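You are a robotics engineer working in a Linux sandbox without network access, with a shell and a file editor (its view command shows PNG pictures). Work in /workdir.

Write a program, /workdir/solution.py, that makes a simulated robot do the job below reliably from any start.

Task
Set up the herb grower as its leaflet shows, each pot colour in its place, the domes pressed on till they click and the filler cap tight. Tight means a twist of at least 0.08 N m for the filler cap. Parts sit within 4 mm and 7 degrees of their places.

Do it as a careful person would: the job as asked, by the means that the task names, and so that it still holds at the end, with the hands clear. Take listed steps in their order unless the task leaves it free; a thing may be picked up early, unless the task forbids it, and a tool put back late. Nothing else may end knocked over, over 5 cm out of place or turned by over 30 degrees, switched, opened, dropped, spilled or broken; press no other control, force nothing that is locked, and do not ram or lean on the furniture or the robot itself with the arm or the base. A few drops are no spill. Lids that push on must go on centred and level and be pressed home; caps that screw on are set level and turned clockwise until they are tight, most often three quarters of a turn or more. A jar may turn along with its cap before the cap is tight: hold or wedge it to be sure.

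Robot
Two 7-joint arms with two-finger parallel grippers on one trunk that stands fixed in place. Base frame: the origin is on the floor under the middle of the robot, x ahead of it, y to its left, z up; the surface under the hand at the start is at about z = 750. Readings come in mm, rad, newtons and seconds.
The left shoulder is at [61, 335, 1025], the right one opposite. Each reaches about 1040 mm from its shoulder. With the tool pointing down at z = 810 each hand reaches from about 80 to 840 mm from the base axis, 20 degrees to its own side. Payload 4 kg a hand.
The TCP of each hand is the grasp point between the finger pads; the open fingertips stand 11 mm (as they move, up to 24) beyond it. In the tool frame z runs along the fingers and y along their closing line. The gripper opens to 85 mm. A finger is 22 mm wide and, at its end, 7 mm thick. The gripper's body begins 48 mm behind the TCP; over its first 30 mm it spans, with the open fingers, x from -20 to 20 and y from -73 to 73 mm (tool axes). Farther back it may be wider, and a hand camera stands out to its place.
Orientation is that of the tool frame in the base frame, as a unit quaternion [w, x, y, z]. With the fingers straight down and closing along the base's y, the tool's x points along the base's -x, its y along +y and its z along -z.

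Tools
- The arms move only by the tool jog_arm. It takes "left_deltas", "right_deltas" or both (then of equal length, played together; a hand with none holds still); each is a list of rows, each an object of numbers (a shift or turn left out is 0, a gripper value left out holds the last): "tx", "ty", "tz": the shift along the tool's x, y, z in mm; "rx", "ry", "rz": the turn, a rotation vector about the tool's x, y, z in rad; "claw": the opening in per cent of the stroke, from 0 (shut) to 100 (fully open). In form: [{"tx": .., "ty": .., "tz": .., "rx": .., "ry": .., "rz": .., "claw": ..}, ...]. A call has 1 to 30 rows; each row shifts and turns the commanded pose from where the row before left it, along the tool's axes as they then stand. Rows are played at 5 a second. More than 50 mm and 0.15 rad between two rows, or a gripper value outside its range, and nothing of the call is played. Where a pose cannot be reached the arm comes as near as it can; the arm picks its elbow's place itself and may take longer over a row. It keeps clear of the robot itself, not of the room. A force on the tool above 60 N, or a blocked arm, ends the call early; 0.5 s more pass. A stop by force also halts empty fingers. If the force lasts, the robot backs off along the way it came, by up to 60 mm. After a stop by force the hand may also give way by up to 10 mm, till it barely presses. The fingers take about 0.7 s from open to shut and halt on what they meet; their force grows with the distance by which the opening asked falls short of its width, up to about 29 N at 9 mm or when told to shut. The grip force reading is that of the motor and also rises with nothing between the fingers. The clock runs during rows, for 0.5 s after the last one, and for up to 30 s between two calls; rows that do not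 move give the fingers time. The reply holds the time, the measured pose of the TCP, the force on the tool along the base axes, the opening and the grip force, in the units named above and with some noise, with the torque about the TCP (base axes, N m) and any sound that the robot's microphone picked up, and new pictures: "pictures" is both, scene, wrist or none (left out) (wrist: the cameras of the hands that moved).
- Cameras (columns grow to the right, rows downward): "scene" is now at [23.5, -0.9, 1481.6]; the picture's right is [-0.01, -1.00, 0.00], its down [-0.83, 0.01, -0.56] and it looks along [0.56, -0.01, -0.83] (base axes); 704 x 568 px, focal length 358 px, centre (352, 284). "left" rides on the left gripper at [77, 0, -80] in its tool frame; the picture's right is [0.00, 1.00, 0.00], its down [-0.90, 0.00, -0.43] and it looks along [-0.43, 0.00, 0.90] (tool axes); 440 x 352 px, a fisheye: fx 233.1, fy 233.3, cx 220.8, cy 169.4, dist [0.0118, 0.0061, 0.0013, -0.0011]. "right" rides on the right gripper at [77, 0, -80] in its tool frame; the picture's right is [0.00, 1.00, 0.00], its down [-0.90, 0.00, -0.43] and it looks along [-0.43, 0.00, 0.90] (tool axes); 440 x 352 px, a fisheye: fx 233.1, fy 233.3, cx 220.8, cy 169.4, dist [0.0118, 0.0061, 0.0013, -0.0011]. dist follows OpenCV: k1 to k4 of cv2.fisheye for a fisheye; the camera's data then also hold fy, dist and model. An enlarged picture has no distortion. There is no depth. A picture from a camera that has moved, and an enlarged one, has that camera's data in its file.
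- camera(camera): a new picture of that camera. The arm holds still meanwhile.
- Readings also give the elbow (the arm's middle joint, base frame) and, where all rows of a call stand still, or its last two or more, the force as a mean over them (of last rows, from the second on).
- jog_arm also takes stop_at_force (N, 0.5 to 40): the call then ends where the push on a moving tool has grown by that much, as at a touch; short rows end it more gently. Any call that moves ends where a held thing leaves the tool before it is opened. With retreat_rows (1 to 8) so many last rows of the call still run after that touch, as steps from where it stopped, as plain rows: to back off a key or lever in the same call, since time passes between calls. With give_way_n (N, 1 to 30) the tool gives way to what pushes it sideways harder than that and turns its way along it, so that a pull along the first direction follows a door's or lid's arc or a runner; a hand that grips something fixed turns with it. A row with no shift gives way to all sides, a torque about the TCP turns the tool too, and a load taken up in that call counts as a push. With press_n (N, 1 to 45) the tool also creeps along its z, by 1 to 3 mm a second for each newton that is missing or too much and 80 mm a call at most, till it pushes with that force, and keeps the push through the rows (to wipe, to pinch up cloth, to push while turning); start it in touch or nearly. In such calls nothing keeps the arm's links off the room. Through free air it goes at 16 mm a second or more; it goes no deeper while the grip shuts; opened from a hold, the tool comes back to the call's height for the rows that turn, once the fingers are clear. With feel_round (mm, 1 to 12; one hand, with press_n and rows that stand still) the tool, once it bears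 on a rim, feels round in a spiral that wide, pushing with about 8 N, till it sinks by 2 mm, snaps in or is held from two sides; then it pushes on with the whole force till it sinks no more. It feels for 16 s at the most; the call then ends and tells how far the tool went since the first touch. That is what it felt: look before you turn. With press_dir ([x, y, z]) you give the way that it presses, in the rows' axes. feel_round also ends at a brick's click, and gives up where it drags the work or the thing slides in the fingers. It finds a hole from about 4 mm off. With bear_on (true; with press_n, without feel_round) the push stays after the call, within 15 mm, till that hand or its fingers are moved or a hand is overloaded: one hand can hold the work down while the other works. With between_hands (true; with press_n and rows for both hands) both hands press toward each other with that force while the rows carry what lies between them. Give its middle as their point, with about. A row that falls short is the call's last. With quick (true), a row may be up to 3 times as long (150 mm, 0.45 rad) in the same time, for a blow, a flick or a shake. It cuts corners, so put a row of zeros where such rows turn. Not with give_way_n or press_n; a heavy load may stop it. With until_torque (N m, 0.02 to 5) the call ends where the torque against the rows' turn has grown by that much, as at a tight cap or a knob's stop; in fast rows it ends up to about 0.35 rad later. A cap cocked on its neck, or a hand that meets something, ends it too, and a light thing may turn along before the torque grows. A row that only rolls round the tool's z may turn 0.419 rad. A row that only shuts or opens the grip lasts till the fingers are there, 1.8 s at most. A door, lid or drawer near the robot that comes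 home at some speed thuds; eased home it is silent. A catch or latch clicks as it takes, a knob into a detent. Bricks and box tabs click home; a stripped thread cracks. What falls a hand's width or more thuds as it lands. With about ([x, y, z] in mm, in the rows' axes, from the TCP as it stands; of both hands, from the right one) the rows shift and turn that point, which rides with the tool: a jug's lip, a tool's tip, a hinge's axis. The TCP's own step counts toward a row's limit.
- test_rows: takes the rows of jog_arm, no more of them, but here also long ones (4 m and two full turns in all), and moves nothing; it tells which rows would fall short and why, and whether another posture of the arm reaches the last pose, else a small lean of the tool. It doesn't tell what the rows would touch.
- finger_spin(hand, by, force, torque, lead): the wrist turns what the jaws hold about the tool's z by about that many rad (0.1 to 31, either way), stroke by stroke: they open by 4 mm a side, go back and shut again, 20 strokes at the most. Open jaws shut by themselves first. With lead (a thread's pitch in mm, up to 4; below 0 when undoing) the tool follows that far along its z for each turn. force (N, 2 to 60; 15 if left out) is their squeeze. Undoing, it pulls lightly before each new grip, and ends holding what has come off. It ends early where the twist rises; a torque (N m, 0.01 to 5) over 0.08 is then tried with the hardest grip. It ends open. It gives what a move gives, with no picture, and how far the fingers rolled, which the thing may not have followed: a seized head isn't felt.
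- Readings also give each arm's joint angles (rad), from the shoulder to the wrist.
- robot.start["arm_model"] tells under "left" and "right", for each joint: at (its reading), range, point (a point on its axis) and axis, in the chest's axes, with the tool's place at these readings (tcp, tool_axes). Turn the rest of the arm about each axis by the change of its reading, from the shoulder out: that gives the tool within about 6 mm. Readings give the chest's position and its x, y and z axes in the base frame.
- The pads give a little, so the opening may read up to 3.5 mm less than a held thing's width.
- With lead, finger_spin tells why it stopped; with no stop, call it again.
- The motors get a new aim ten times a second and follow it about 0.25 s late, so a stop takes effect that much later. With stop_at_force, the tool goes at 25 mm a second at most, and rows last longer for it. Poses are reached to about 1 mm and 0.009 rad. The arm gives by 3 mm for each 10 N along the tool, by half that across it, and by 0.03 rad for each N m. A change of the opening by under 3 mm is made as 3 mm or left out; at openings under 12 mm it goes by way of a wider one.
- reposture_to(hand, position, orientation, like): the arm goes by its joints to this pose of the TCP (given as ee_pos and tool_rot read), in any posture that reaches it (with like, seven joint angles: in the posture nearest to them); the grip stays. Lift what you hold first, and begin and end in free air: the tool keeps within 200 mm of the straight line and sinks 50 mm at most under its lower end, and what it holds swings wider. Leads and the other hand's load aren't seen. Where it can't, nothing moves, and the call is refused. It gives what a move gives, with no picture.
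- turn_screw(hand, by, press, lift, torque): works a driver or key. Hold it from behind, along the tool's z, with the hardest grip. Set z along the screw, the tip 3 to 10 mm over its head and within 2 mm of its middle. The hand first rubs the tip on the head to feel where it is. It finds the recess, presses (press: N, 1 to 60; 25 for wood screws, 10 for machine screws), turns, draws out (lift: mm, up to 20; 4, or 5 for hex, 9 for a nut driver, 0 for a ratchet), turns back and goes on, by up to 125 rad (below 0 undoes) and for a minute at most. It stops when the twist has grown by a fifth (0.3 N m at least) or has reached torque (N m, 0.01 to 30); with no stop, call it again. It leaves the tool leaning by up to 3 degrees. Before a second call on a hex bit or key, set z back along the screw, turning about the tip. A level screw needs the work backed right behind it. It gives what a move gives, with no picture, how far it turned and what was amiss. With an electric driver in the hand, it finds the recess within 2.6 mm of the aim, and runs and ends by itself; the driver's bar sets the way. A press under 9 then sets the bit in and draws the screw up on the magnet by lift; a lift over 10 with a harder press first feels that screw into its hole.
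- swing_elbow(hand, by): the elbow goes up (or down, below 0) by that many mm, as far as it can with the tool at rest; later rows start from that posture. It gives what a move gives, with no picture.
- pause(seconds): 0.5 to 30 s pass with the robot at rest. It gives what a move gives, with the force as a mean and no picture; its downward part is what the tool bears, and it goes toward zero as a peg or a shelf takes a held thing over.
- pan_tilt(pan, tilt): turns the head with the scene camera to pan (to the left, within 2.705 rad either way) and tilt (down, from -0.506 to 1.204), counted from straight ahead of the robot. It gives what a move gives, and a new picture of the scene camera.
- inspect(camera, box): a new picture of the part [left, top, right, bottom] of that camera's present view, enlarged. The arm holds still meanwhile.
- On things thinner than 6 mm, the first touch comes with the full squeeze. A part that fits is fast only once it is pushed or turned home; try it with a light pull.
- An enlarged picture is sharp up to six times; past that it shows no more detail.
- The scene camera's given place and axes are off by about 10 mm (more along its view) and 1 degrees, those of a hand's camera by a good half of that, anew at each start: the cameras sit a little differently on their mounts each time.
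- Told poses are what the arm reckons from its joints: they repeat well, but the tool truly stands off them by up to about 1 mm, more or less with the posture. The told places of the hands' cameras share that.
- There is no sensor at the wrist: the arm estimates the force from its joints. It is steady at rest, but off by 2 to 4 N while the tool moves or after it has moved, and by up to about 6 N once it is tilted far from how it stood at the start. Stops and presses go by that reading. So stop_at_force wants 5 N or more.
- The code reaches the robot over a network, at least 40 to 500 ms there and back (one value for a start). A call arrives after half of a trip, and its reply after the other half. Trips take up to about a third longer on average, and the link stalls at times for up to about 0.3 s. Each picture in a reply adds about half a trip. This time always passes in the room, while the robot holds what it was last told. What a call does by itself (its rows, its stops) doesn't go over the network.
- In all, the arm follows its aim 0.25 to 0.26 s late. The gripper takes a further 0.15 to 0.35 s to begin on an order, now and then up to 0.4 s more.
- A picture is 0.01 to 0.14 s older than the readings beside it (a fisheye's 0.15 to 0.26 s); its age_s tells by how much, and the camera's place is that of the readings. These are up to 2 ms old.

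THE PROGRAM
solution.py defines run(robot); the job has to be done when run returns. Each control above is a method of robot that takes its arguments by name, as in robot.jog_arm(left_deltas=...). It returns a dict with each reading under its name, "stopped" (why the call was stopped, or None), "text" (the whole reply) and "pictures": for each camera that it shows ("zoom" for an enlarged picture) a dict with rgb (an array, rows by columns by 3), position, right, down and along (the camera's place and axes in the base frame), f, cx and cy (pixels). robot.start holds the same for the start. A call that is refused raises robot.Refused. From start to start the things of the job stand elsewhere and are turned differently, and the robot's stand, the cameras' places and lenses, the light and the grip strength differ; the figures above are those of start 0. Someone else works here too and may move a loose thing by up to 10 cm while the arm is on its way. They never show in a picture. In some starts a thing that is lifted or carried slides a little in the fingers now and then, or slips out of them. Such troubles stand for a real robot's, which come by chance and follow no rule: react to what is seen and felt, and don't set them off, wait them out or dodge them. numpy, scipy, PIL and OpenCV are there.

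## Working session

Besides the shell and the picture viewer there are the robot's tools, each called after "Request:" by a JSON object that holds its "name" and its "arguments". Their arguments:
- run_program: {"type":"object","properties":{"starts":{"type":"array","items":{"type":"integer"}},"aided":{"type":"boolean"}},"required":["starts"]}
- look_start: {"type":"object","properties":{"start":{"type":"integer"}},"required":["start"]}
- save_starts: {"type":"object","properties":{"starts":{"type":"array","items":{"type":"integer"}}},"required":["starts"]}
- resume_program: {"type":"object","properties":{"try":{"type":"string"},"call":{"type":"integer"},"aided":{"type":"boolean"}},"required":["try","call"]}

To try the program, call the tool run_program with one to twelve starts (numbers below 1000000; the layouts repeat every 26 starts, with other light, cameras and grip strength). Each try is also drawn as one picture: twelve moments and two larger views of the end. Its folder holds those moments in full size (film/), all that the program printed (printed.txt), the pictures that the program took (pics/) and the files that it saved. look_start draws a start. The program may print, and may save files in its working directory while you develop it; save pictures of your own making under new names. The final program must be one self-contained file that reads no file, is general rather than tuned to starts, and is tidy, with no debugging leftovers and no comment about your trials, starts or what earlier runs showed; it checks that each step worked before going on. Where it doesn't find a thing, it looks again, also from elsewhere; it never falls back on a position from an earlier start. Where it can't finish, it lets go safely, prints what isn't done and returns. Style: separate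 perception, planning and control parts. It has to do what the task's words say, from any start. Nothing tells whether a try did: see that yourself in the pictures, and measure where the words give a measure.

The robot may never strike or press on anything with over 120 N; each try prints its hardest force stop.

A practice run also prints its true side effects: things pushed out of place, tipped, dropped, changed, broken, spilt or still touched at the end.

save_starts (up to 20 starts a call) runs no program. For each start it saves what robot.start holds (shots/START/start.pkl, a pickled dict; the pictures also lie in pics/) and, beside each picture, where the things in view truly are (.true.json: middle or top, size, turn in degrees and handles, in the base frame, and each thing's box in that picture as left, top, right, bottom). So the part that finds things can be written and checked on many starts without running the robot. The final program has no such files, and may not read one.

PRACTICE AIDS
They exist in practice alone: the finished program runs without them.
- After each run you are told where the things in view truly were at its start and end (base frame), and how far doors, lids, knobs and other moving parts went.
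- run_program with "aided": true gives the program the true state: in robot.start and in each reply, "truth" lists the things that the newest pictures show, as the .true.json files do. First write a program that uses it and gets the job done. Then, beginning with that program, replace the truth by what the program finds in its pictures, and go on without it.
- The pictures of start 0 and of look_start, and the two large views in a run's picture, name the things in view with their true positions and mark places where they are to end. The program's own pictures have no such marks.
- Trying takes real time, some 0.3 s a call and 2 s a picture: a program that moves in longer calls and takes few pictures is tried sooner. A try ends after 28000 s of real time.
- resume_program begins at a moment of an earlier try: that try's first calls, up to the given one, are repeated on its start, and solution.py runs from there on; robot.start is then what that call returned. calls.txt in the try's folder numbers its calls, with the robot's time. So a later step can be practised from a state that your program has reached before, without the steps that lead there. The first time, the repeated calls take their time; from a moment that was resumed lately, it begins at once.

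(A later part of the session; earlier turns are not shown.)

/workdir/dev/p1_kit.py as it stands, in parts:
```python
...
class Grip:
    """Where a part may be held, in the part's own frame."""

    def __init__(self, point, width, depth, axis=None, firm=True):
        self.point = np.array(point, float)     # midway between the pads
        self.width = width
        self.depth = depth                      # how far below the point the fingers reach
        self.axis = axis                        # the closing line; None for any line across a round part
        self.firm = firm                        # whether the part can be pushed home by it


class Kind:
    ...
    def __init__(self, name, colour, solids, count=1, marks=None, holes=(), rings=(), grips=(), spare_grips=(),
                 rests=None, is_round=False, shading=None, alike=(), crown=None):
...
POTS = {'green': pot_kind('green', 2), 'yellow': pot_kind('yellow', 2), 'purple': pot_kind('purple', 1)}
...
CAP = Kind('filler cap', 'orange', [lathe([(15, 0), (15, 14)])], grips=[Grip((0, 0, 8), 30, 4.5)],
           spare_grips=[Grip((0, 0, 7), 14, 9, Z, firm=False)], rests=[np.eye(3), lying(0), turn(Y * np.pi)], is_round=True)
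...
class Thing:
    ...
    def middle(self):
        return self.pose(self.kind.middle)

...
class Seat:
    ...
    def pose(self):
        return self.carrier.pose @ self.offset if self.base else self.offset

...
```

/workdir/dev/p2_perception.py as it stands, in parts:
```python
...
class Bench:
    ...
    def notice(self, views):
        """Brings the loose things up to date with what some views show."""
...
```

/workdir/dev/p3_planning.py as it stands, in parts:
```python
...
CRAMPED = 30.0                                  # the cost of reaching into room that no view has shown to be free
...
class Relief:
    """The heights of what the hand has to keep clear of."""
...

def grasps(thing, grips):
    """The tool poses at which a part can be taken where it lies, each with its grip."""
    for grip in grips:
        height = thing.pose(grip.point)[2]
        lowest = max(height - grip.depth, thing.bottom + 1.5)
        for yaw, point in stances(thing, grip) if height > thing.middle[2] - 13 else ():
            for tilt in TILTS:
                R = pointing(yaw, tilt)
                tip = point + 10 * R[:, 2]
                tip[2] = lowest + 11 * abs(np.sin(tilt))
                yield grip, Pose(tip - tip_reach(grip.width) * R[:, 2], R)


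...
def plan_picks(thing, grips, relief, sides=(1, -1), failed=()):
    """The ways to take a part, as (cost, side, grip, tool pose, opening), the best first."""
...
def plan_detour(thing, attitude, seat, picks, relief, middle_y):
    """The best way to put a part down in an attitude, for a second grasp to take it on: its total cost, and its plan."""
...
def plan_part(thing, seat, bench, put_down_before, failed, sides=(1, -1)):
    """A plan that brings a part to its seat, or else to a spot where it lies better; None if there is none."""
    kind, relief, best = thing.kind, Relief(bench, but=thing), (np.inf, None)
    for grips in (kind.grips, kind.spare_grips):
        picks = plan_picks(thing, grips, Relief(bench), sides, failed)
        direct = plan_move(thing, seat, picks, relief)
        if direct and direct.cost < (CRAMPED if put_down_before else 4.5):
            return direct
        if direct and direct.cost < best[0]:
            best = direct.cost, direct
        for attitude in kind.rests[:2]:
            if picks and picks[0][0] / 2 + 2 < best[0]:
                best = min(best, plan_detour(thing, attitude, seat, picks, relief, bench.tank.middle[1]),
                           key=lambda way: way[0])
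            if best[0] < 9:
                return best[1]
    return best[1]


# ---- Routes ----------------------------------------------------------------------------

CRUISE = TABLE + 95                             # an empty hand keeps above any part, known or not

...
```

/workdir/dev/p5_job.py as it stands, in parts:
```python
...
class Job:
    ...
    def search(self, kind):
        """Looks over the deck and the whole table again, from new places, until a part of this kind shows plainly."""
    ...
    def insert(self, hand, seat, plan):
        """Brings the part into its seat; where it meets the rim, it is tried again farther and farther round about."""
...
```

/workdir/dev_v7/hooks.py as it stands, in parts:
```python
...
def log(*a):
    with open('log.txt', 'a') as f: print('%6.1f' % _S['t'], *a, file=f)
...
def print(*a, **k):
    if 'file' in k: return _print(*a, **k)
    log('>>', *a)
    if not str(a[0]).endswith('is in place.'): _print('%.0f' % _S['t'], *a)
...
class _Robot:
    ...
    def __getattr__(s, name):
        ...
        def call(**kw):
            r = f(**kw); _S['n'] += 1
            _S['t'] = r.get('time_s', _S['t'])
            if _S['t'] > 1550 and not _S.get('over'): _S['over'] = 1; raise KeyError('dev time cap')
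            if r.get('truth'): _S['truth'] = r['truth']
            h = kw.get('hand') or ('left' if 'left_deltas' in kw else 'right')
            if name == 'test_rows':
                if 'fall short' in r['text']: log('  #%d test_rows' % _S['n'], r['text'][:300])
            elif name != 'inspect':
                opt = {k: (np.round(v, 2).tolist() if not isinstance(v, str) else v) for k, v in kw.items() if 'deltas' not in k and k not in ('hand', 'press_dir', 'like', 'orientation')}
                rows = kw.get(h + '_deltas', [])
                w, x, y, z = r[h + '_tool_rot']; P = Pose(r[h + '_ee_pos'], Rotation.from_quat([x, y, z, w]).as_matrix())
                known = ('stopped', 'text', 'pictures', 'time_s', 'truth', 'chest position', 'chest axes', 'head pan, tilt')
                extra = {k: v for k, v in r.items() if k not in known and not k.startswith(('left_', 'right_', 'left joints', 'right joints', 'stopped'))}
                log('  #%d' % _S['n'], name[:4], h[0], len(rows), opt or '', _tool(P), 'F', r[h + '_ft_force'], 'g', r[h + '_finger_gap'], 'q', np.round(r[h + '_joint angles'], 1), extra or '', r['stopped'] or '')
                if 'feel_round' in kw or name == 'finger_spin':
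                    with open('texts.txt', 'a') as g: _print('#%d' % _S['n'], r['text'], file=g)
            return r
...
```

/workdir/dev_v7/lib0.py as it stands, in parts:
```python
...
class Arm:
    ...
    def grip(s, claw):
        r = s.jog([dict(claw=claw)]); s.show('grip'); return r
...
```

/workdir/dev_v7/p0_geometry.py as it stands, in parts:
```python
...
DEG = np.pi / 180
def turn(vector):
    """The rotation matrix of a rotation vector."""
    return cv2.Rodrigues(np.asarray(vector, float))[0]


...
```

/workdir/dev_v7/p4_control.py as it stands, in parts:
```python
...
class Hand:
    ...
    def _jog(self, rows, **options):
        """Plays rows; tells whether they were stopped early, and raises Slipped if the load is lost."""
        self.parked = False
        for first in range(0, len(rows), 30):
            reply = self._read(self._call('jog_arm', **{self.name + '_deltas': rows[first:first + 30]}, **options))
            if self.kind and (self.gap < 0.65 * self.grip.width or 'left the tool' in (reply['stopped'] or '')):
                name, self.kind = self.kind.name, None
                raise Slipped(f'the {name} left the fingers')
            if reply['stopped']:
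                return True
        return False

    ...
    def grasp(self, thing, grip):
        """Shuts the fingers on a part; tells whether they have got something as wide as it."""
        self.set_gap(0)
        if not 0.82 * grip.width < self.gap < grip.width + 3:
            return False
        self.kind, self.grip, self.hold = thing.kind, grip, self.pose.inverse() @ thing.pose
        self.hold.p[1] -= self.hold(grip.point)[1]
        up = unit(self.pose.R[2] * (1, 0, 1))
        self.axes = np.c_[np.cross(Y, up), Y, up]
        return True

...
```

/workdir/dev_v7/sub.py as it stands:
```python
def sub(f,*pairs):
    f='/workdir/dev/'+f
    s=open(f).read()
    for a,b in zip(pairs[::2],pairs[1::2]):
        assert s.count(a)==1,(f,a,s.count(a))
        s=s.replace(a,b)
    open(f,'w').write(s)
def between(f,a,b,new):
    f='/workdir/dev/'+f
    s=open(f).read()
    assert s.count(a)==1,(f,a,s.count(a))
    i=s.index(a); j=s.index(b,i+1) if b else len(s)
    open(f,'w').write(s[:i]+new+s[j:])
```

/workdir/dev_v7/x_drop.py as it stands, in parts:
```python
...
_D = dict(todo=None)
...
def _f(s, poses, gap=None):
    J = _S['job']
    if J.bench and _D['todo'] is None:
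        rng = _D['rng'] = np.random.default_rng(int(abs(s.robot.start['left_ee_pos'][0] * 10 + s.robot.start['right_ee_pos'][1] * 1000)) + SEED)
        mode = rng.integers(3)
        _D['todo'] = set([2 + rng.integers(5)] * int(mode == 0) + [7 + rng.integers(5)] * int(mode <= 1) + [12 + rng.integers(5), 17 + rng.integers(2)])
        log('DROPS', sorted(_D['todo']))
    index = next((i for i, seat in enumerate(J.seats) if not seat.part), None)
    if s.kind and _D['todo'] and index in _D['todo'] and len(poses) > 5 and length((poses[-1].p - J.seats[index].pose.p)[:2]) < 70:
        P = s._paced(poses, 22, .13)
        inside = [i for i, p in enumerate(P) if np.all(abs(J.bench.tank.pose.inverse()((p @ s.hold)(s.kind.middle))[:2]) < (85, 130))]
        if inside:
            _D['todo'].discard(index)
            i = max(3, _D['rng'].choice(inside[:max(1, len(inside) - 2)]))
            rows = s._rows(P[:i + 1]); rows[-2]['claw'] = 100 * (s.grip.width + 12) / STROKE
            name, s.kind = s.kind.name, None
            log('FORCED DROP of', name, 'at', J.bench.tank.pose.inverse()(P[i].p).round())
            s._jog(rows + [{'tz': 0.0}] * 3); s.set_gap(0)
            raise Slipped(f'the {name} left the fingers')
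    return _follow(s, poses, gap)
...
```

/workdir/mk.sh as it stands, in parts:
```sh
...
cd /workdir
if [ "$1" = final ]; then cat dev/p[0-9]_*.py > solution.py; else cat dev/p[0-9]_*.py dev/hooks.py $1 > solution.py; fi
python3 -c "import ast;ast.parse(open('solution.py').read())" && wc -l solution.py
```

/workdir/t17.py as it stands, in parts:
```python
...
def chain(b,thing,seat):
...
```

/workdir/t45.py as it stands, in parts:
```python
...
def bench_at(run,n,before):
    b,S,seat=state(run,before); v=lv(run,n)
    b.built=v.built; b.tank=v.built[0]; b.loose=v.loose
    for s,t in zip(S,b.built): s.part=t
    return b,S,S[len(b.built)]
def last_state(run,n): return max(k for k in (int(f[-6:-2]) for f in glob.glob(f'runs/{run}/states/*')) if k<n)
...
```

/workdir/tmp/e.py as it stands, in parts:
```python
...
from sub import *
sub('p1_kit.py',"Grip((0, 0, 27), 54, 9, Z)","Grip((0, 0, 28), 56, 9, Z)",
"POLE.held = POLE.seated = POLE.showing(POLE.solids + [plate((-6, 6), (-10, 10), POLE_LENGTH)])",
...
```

```bash
cd /workdir; awk '$1>212 && $1<300 && /^ *[0-9]+\.[0-9] /' runs/025_start109/log.txt | sed 's/ q \[[^]]*\]//' | cut -c1-190 | head -60; grep -h "green pot" runs/025_start109/log.txt | head -20 | cut -c1-150; echo;  grep -B3 -A16 "dome left" runs/025_start106/log.txt | sed 's/ q \[[^]]*\]//' | cut -c1-190
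```

```text
 212.4   #99 jog_ r 16  [ 506.4 -191.4  961.8] yaw 60 tilt 55 F [-2.3, 3.4, 1.4] g 84.8  
 212.4     fit 100 pot deck q 0.98 moved [ 0.6 -0.4  0. ] [ 0.  0. -0.] 
 212.4     notice [94, 97, 100] 4.4s lamp pole [516.5 395.6 756. ] tilt 90 0.97
 212.4   plan green pot [ 763.8 -119.8  768.7] 8.4s cost 33.9 side -1 pick [ 754.4 -117.9  774.8] yaw -11 tilt 20 gap 77 drop 0.0 -> STOP [576.6 102.5 777.1] yaw 63 tilt 5
 212.4   plan green pot [839.5 188.5 775.5] 0.4s cost 2.2 side 1 pick [834.4 191.4 809.3] yaw -30 tilt 30 gap 71 drop 6.0 -> seat [598.6  -9.9 843.9] yaw -75 tilt 30
 230.0   #102 jog_ r 13  [ 419.9 -519.9 1080.9] yaw -0 tilt 10 F [-0.5, 0.6, -0.4] g 84.8  
 244.5   #103 repo r 0 {'position': [420.0, -520.0, 1080.0]} [ 420.3 -519.9 1080.2] yaw -0 tilt 10 F [1.1, 0.6, 0.2] g 84.8  
 249.1   #105 jog_ l 17  [802.6 209.4 857.4] yaw -30 tilt 30 F [-0.6, -0.7, 0.4] g 85.1  
 249.1     notice [106] 0.9s green pot [840.4 188.6 775.5] 0.98; lamp pole [859.6  52.5 756. ] tilt 90 0.57
 249.1     fit 106 green pot q 1.00 moved [0. 0. 0.] [-0. -0.  0.] 
 249.1   plan green pot [840.4 188.6 775.5] 0.3s cost 2.2 side 1 pick [835.3 191.5 809.3] yaw -30 tilt 30 gap 71 drop 6.0 -> seat [598.6  -9.9 843.9] yaw -75 tilt 30
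 252.6   #108 jog_ l 3  [835.  191.4 839.2] yaw -30 tilt 30 F [-1.0, 0.2, -0.5] g 71.0  
 252.6     fit 109 green pot q 1.00 moved [-0.4 -0.   0. ] [ 0.  0. -0.] 
 255.5   #110 jog_ l 8 {'stop_at_force': 7} [836.1 191.5 810.1] yaw -30 tilt 30 F [-1.1, 0.1, 0.8] g 71.0  
 257.6   #111 jog_ l 1  [835.4 191.4 810.4] yaw -30 tilt 30 F [-1.1, 0.0, 0.1] g 40.6  
 262.9   #113 jog_ l 21  [592.5  18.1 909.8] yaw -75 tilt 30 F [1.4, 0.9, 0.9] g 40.3  
 262.9     fit 114 green pot q 1.00 moved [ 0.2 -0.1  0. ] [ 0. -0.  0.] 
 262.9     fit 114 green pot q 0.99 moved [ 0.2 -0.   0.4] [0.4 0.1 0. ] 
 262.9     fit 114 pot deck q 0.80 moved [0.2 0.1 0. ] [ 0. -0. -0.] 
 262.9     fit 114 pot deck q 0.86 moved [-0.   0.1  0.5] [ 0. -0.  0.] 
 265.5   #115 jog_ l 5  [598.3 -12.1 891. ] yaw -75 tilt 30 F [0.1, -0.3, 1.6] g 40.6  
 267.5   #116 jog_ l 6 {'stop_at_force': 7} [598.2 -11.4 881.1] yaw -75 tilt 30 F [0.1, -1.2, 1.6] g 40.6  
 269.9   #117 jog_ l 8 {'stop_at_force': 7} [598.6 -11.8 850.4] yaw -76 tilt 30 F [-0.3, -0.7, 1.5] g 40.6  
 271.3   #118 jog_ l 1  [598.4 -11.9 850.4] yaw -76 tilt 30 F [-0.7, -0.8, 0.9] g 55.7  
 272.8   #119 jog_ l 3  [598.4 -12.3 895.2] yaw -76 tilt 30 F [0.7, 0.0, 0.3] g 55.7  
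 274.5   #121 jog_ l 3  [590.2  21.9 882.9] yaw -76 tilt 30 F [0.1, 0.0, 0.4] g 85.1  
 274.5     fit 122 pot deck q 1.00 moved [0.6 0.8 0. ] [-0.  0.  0.] 
 274.5     fit 122 green pot q 1.00 moved [-0.  -1.  -1.2] [0.2 0.1 0. ] 
 274.5 >> The green pot is in place.
 274.5 == state 122 before purple pot 3
 274.5   plan purple pot [669.4 321.8 775.5] 1.3s cost 1.7 side 1 pick [667.4 322.3 808.3] yaw -15 tilt 10 gap 71 drop 6.0 -> seat [598.5 -90.1 842.9] yaw -30 tilt 10
 279.8   #124 jog_ l 11  [657.8 324.5 867.3] yaw -15 tilt 10 F [-0.8, 0.6, -0.3] g 85.1  
 279.8     notice [125] 0.4s purple pot [669.4 322.3 775.5] 0.83
 279.8     fit 125 purple pot q 0.85 moved [-0.  0.  0.] [-0.  0.  0.] 
 279.8   plan purple pot [669.4 322.3 775.5] 1.3s cost 1.7 side 1 pick [667.4 322.8 808.3] yaw -15 tilt 10 gap 71 drop 6.0 -> seat [598.5 -90.1 842.9] yaw -30 tilt 10
 283.7   #127 jog_ l 3  [666.5 323.  838.4] yaw -15 tilt 10 F [-0.3, -0.2, 0.4] g 71.0  
 283.7     fit 128 purple pot q 0.91 moved [-0.4 -0.5  0. ] [ 0. -0. -0.] 
 286.6   #129 jog_ l 8 {'stop_at_force': 7} [667.  322.7 807.9] yaw -15 tilt 10 F [-1.2, -0.2, 1.0] g 71.0  
 288.8   #130 jog_ l 1  [667.5 322.7 809. ] yaw -15 tilt 10 F [-1.6, -0.1, 0.7] g 40.0  
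 294.8   #132 jog_ l 24  [598.8 -90.6 907.8] yaw -31 tilt 10 F [-0.8, 0.6, 0.2] g 40.0  
 294.8     fit 133 purple pot q 0.94 moved [0.1 0.5 0. ] [ 0.1 -0.  -0. ] 
 294.8     fit 133 purple pot q 0.98 moved [0.6 0.1 0.8] [ 0.3  0.6 -0.1] 
 294.8     fit 133 pot deck q 0.94 moved [-0.4  0.3 -0. ] [0. 0. 0.] 
 294.8     fit 133 pot deck q 0.92 moved [-0.1  0.1 -0.5] [0. 0. 0.] 
 296.9   #134 jog_ l 3  [596.9 -89.1 889.9] yaw -30 tilt 10 F [-0.3, -0.3, 1.2] g 40.0  
 299.0   #135 jog_ l 6 {'stop_at_force': 7} [597.5 -89.9 878.8] yaw -31 tilt 10 F [-0.1, -0.6, 0.9] g 40.0  
       green pot [839.5 188.5 775.5] 0.84
       green pot [740.2   6.6 775.5] 0.79
 149.3 == state 67 before green pot 2
 149.3   plan green pot [740.2   6.6 775.5] 0.4s cost 2.9 side -1 pick [736.4   5.5 809.2] yaw -165 tilt -20 gap 71 drop 6.0 -> seat [595.7 -16.6 843.
 167.9     notice [73] 0.6s yellow pot [685.6  88.4 775.5] 0.89; green pot [740.4   7.7 775.5] 0.86
 167.9     fit 73 green pot q 0.88 moved [-0.  0. -0.] [0. 0. 0.] 
 167.9   plan green pot [740.4   7.7 775.5] 0.3s cost 2.9 side -1 pick [736.6   6.6 809.2] yaw -165 tilt -20 gap 71 drop 6.0 -> seat [595.7 -16.6 843.
 171.2     fit 76 green pot q 0.84 moved [ 0.5 -0.  -0. ] [0. 0. 0.] 
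 178.6 >> Looking again: the green pot left the fingers.
 182.4     fit 84 green pot q 0.00 moved [0. 0. 0.] [0. 0. 0.] 
 192.0     fit 88 green pot q 0.11 moved [1.3 3.7 3.5] [-0.9  0.4  0. ] 
       green pot [839.5 188.5 775.5] 0.84
       green pot [ 763.8 -119.8  768.7] tilt 77 0.73
 212.4   plan green pot [ 763.8 -119.8  768.7] 8.4s cost 33.9 side -1 pick [ 754.4 -117.9  774.8] yaw -11 tilt 20 gap 77 drop 0.0 -> STOP [576.6 102.5
 212.4   plan green pot [839.5 188.5 775.5] 0.4s cost 2.2 side 1 pick [834.4 191.4 809.3] yaw -30 tilt 30 gap 71 drop 6.0 -> seat [598.6  -9.9 843.9] 
 249.1     notice [106] 0.9s green pot [840.4 188.6 775.5] 0.98; lamp pole [859.6  52.5 756. ] tilt 90 0.57
 249.1     fit 106 green pot q 1.00 moved [0. 0. 0.] [-0. -0.  0.] 
 249.1   plan green pot [840.4 188.6 775.5] 0.3s cost 2.2 side 1 pick [835.3 191.5 809.3] yaw -30 tilt 30 gap 71 drop 6.0 -> seat [598.6  -9.9 843.9] 
 252.6     fit 109 green pot q 1.00 moved [-0.4 -0.   0. ] [ 0.  0. -0.] 
 262.9     fit 114 green pot q 1.00 moved [ 0.2 -0.1  0. ] [ 0. -0.  0.] 

 594.8   #348 jog_ r 11 {'stop_at_force': 7} [ 417.1 -517.4  783.4] yaw 15 tilt -0 F [-0.3, -2.0, 3.4] g 64.0  
 597.0   #349 jog_ r 1  [ 417.1 -518.1  784. ] yaw 15 tilt -0 F [-1.1, 0.5, 2.4] g 34.5  
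 599.8   #351 jog_ r 26  [ 455.7 -362.4  813.9] yaw 36 tilt -0 F [-0.2, -0.2, 0.3] g 0.0  stopped in row 9 (right hand): the held thing left the tool; the commanded pose is now the measured 
 599.8 >> Looking again: the dome left the fingers.
 601.1   #352 jog_ r 3  [ 455.4 -362.5  853.9] yaw 36 tilt -0 F [-0.3, 0.6, -3.4] g 0.0  
 603.2   #354 jog_ r 5  [ 508.6 -322.7  967.6] yaw 35 tilt -0 F [-2.1, -1.4, 0.7] g 85.2  
 603.2     notice [355] 1.2s rack [ 506.  -386.7  762.5] 0.95; dome [ 440.8 -389.4  768.5] 0.87; level float [ 581.8 -396.5  790. ] 0.83
 603.2   plan dome [ 440.8 -389.4  768.5] 1.2s cost 1.3 side -1 pick [ 440.8 -389.4  783.2] yaw 30 tilt 0 gap 64 drop 0.0 -> seat [534.2 -50.2 861.4] yaw 75 tilt -0
 608.2   #357 jog_ r 6  [ 440.8 -389.4  851.1] yaw 30 tilt 0 F [-0.9, 0.1, 0.4] g 85.2  
 608.2     notice [358] 0.3s dome [ 440.4 -389.4  768.5] 0.94
 608.2     fit 358 dome q 0.90 moved [ 0.  0. -0.] [-0.  0. -0.] 
 608.2   plan dome [ 440.4 -389.4  768.5] 1.1s cost 1.3 side -1 pick [ 440.4 -389.4  783.2] yaw 30 tilt 0 gap 64 drop 0.0 -> seat [534.2 -50.2 861.4] yaw 75 tilt 0
 611.7   #360 jog_ r 3  [ 441.1 -389.9  823.8] yaw 30 tilt -0 F [0.0, 1.7, 2.1] g 64.0  
 611.7     fit 361 dome q 0.99 moved [0.3 0.4 0. ] [ 0. -0.  0.] 
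 615.2   #362 jog_ r 11 {'stop_at_force': 7} [ 440.3 -388.7  783.2] yaw 30 tilt 0 F [1.7, -0.3, 2.5] g 64.0  
 617.2   #363 jog_ r 1  [ 440.4 -388.7  783.5] yaw 30 tilt 0 F [1.6, -0.3, 2.5] g 34.8  
 622.2   #365 jog_ r 20  [528.9 -64.5 903.2] yaw 75 tilt 0 F [0.5, -1.0, 1.8] g 34.5  
 622.2     fit 366 dome q 1.00 moved [-0.1 -0.1 -0. ] [-0.   0.1 -0. ] 
 622.2     fit 366 dome q 1.00 moved [0.1 0.4 0.5] [-0.1  0.1 -0. ] 
 622.2     fit 366 yellow pot q 0.96 moved [-0.1  0.1  0. ] [-0. -0. -0.] 
```

```bash
cd /workdir; for f in runs/0*/log.txt; do grep -B3 "left the tool" $f | python3 -c "
import sys,re,numpy as np
L=[l for l in sys.stdin if '#' in l and 'jog' in l]
for a,b in zip(L,L[1:]):
    if 'left the tool' in b:
        P=[np.array(re.search(r'\[\s*(-?[\d.]+)\s+(-?[\d.]+)\s+(-?[\d.]+)\s*\] yaw',l).groups(),float) for l in (a,b)]
        print('$f'[5:-8],b.split()[0],'rows',b.split()[4],re.search(r'stopped in row (\d+)',b)[1] if 'in row' in b else '-',P[0].round(),(P[1]-P[0]).round(),'g',re.search(r' g (\S+)',a)[1])
"; done; ls runs | wc -l
```

```text
015_start9 918.8 rows 23 4 [ 661. -428.  782.] [ -1.  -1. 109.] g 28.9
016_start47 579.4 rows 21 8 [ 615. -410.  785.] [-10. 116. 114.] g 34.1
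016_start47 596.2 rows 21 9 [ 465. -392.  785.] [ 32. 118. 113.] g 34.3
019_start29 373.1 rows 29 21 [ 563. -530.  813.] [-23. 385. 107.] g 24.8
019_start35 481.0 rows 30 24 [ 427. -517.  775.] [-24.  83.  57.] g 24.4
019_start41 429.0 rows 14 7 [697.   8. 785.] [-37.  44. 104.] g 34.3
021_start52 880.0 rows 30 13 [768.  34. 794.] [-65.  -0. 201.] g 35.5
021_start58 893.4 rows 20 5 [521. 414. 776.] [-19. -24.  20.] g 20.0
025_start106 599.8 rows 26 9 [ 417. -518.  784.] [ 39. 156.  30.] g 34.5
025_start109 178.6 rows 12 8 [737.   7. 811.] [-96. -17.  94.] g 40.3
025_start113 1163.7 rows 28 6 [ 663. -423.  782.] [-89.   0.  47.] g 28.9
79
```

```bash
cd /workdir; python3 - <<'EOF'
import sys; sys.path.insert(0,'dev')
from sub import *
sub('p1_kit.py', '''    def __init__(self, point, width, depth, axis=None, firm=True):
        self.point = np.array(point, float)     # midway between the pads
        self.width = width
''', '''    def __init__(self, point, width, depth, axis=None, firm=True, least=None):
        self.point = np.array(point, float)     # midway between the pads
        self.width = width
        self.least = least or 0.82 * width      # the narrowest opening that still means that the part is held
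''')
sub('p4_control.py', 'self.gap < 0.65 * self.grip.width', 'self.gap < 0.8 * self.grip.least',
    'if not 0.82 * grip.width < self.gap', 'if not grip.least < self.gap')
sub('p3_planning.py', '''def grasps(thing, grips):''', '''def rough_grips(thing):
    """Grips on a part from any side; it may turn in them, so they only do for getting it out of a corner."""
    grips = []
    for yaw in np.arange(0, 180, 15) * DEG:
        aside, closing, _ = turn(-Z * yaw) @ thing.pose.R
        width = 2 * np.ceil(np.ptp(thing.kind.points @ closing) / 2)
        grips += [Grip(thing.kind.middle + shift * aside, width, 9, closing, False, least=10) for shift in (-7, 0, 7)]
    return grips


def grasps(thing, grips):''',
'''            if best[0] < 9:
                return best[1]
    return best[1]
''', '''            if best[0] < 9:
                return best[1]
    if best[0] >= CRAMPED / 2 and kind.is_round:
        picks = plan_picks(thing, rough_grips(thing), Relief(bench), sides, failed)
        cost, plan = plan_detour(thing, thing.pose.R, seat, picks, relief, bench.tank.middle[1])
        best = min(best, (cost + 6, plan), key=lambda way: way[0])
    return best[1]
''')
EOF
cat > t50.py <<'EOF'
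exec(open('t45.py').read().split("if __name__=='__main__':\n    run")[0])
run='021_start55'; b,S,seat=bench_at(run,644,last_state(run,644)); v=lv(run,644)
b.notice([v]); t=[x for x in b.loose if x.kind is CAP][0]; chain(b,t,seat)
run='025_start109'; b,S,seat=bench_at(run,106,last_state(run,106))
t=[x for x in b.loose if x.kind is POTS['green'] and not x.upright][0]; chain(b,t,seat)
EOF
python3 t50.py; grep -n "green pot" runs/025_start109/log.txt | sed -n 28,60p | cut -c1-190
```

```text
  3.9s cost 3.6 side -1 grip [-0.    3.21  0.78] gap 60 pick [ 541.8 -183.   781.2] yaw 90 tilt 15 -> STOP [ 419.1 -170.9  781.9] yaw 58 tilt 8 tilt 90
  1.5s cost 3.4 side -1 grip [0. 0. 8.] gap 56 pick [ 420.4 -153.   786.1] yaw 87 tilt -35 -> STOP [ 425.5 -182.1  765.7] yaw 105 tilt 55 tilt 0
  0.9s cost 1.4 side -1 grip [0. 0. 8.] gap 56 pick [ 420.  -161.7  777. ] yaw 60 tilt 0 -> seat [ 520.  -137.3  852.9] yaw 45 tilt 0 tilt 0
  19.5s cost 33.9 side -1 grip [ 0.   0.  25.5] gap 77 pick [ 754.4 -117.9  774.8] yaw -11 tilt 20 -> STOP [576.6 102.5 777.1] yaw 63 tilt 5 tilt 77
  0.3s cost 2.6 side 1 grip [ 0.   0.  45.5] gap 71 pick [560.5 120.7 786.4] yaw -30 tilt 15 -> seat [600.1  -3.3 836. ] yaw 90 tilt -62 tilt 0
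238: 417.0     notice [197] 0.7s dome [ 717.6 -112.   768.5] 0.98; green pot [ 763.9 -119.6  768.7] tilt 77 0.81
241: 422.2     study [197, 200, 203] 4.9s green pot [ 763.9 -119.6  768.7] -> [ 764.  -119.8  768.7] tilt 77 bottom 750.0 0.77 
242: 422.2   plan green pot [ 764.  -119.8  768.7] 9.5s cost 34.0 side -1 pick [ 754.4 -118.6  774.8] yaw -1 tilt 20 gap 77 drop 0.0 -> STOP [572.8 112.3 777. ] yaw -17 tilt 6
246: 450.4     fit 208 green pot q 0.63 moved [-0.1 -0.6 -0. ] [-0.   0.  -0.2] 
254: 471.1   plan green pot [580.5 109.2 768.7] 0.4s cost 3.0 side 1 pick [593.2 131.2 787. ] yaw 60 tilt -30 gap 71 drop 9.5 -> seat [ 533.5 -118.3  838.9] yaw -90 tilt 47
257: 481.0     notice [221] 0.2s green pot [579.5 106.1 768.7] tilt 77 0.77
260: 492.2     study [221, 224, 227] 4.7s green pot [579.5 106.1 768.7] -> [580.1 105.6 768.7] tilt 77 bottom 750.0 0.79 
261: 492.2   plan green pot [580.1 105.6 768.7] 0.3s cost 3.0 side 1 pick [586.5 130.2 786.9] yaw 75 tilt -30 gap 71 drop 9.6 -> seat [ 533.5 -118.2  838.8] yaw -90 tilt 47
264: 507.3     fit 231 green pot q 0.74 moved [-0.6  0.5 -0. ] [-0.   0.   1.5] 
268: 520.0     fit 236 green pot q 0.56 moved [ 0.4  0.  -0.3] [-0.  0.  0.] 
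269: 520.0     fit 236 green pot q 0.92 moved [ 0.5 -0.3 -0.2] [-1.4 -0.  -0. ] 
279: 531.9     fit 244 green pot q 0.98 moved [-0.2 -0.2  0.4] [-0.2 -0.1  0. ] 
280: 531.9 >> The green pot is in place.
295: 555.5     fit 257 green pot q 0.99 moved [-0.1  0.2  0. ] [-0.  0.  0.] 
296: 555.5     fit 257 green pot q 0.99 moved [0.2 0.2 0.6] [0. 0. 0.] 
391: 679.0     fit 333 green pot q 0.89 moved [-0.3 -0.3  0. ] [-0.  0.  0.] 
392: 679.0     fit 333 green pot q 0.91 moved [0.1 0.1 0.4] [-0. -0.  0.] 
418: 718.2     fit 358 green pot q 0.95 moved [-0.2 -0.6 -0. ] [0. 0. 0.] 
419: 718.2     fit 358 green pot q 0.97 moved [-0. -0. -0.] [0. 0. 0.] 
552: 936.3     fit 478 green pot q 0.60 moved [-0.1 -0.6 -0. ] [-0. -0. -0.] 
553: 936.3     fit 478 green pot q 0.77 moved [-0.1 -0.7  1. ] [ 0. -0. -0.] 
```

```bash
cd /workdir; python3 - <<'EOF'
s=open('dev/x_drop.py').read()
a=s.index("        mode = rng.integers(3)"); b=s.index("        log('DROPS'")
s=s[:a]+"        _D['todo'] = set([int(rng.choice([1, 19, 20])), 2 + int(rng.integers(10)), 12 + int(rng.integers(7))])\n"+s[b:]
s=s.replace("""        if inside:
""","""        if _D['rng'].random() < .5 or not s.kind.is_round: inside = list(range(4, len(P)))
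        if inside:
""")
open('dev/x_drop.py','w').write(s)
s=open('dev/hooks.py').read().replace("_S['t'] > 1550","_S['t'] > 2300"); open('dev/hooks.py','w').write(s)
EOF
./mk.sh dev/x_drop.py
```

```text
2395 solution.py
```

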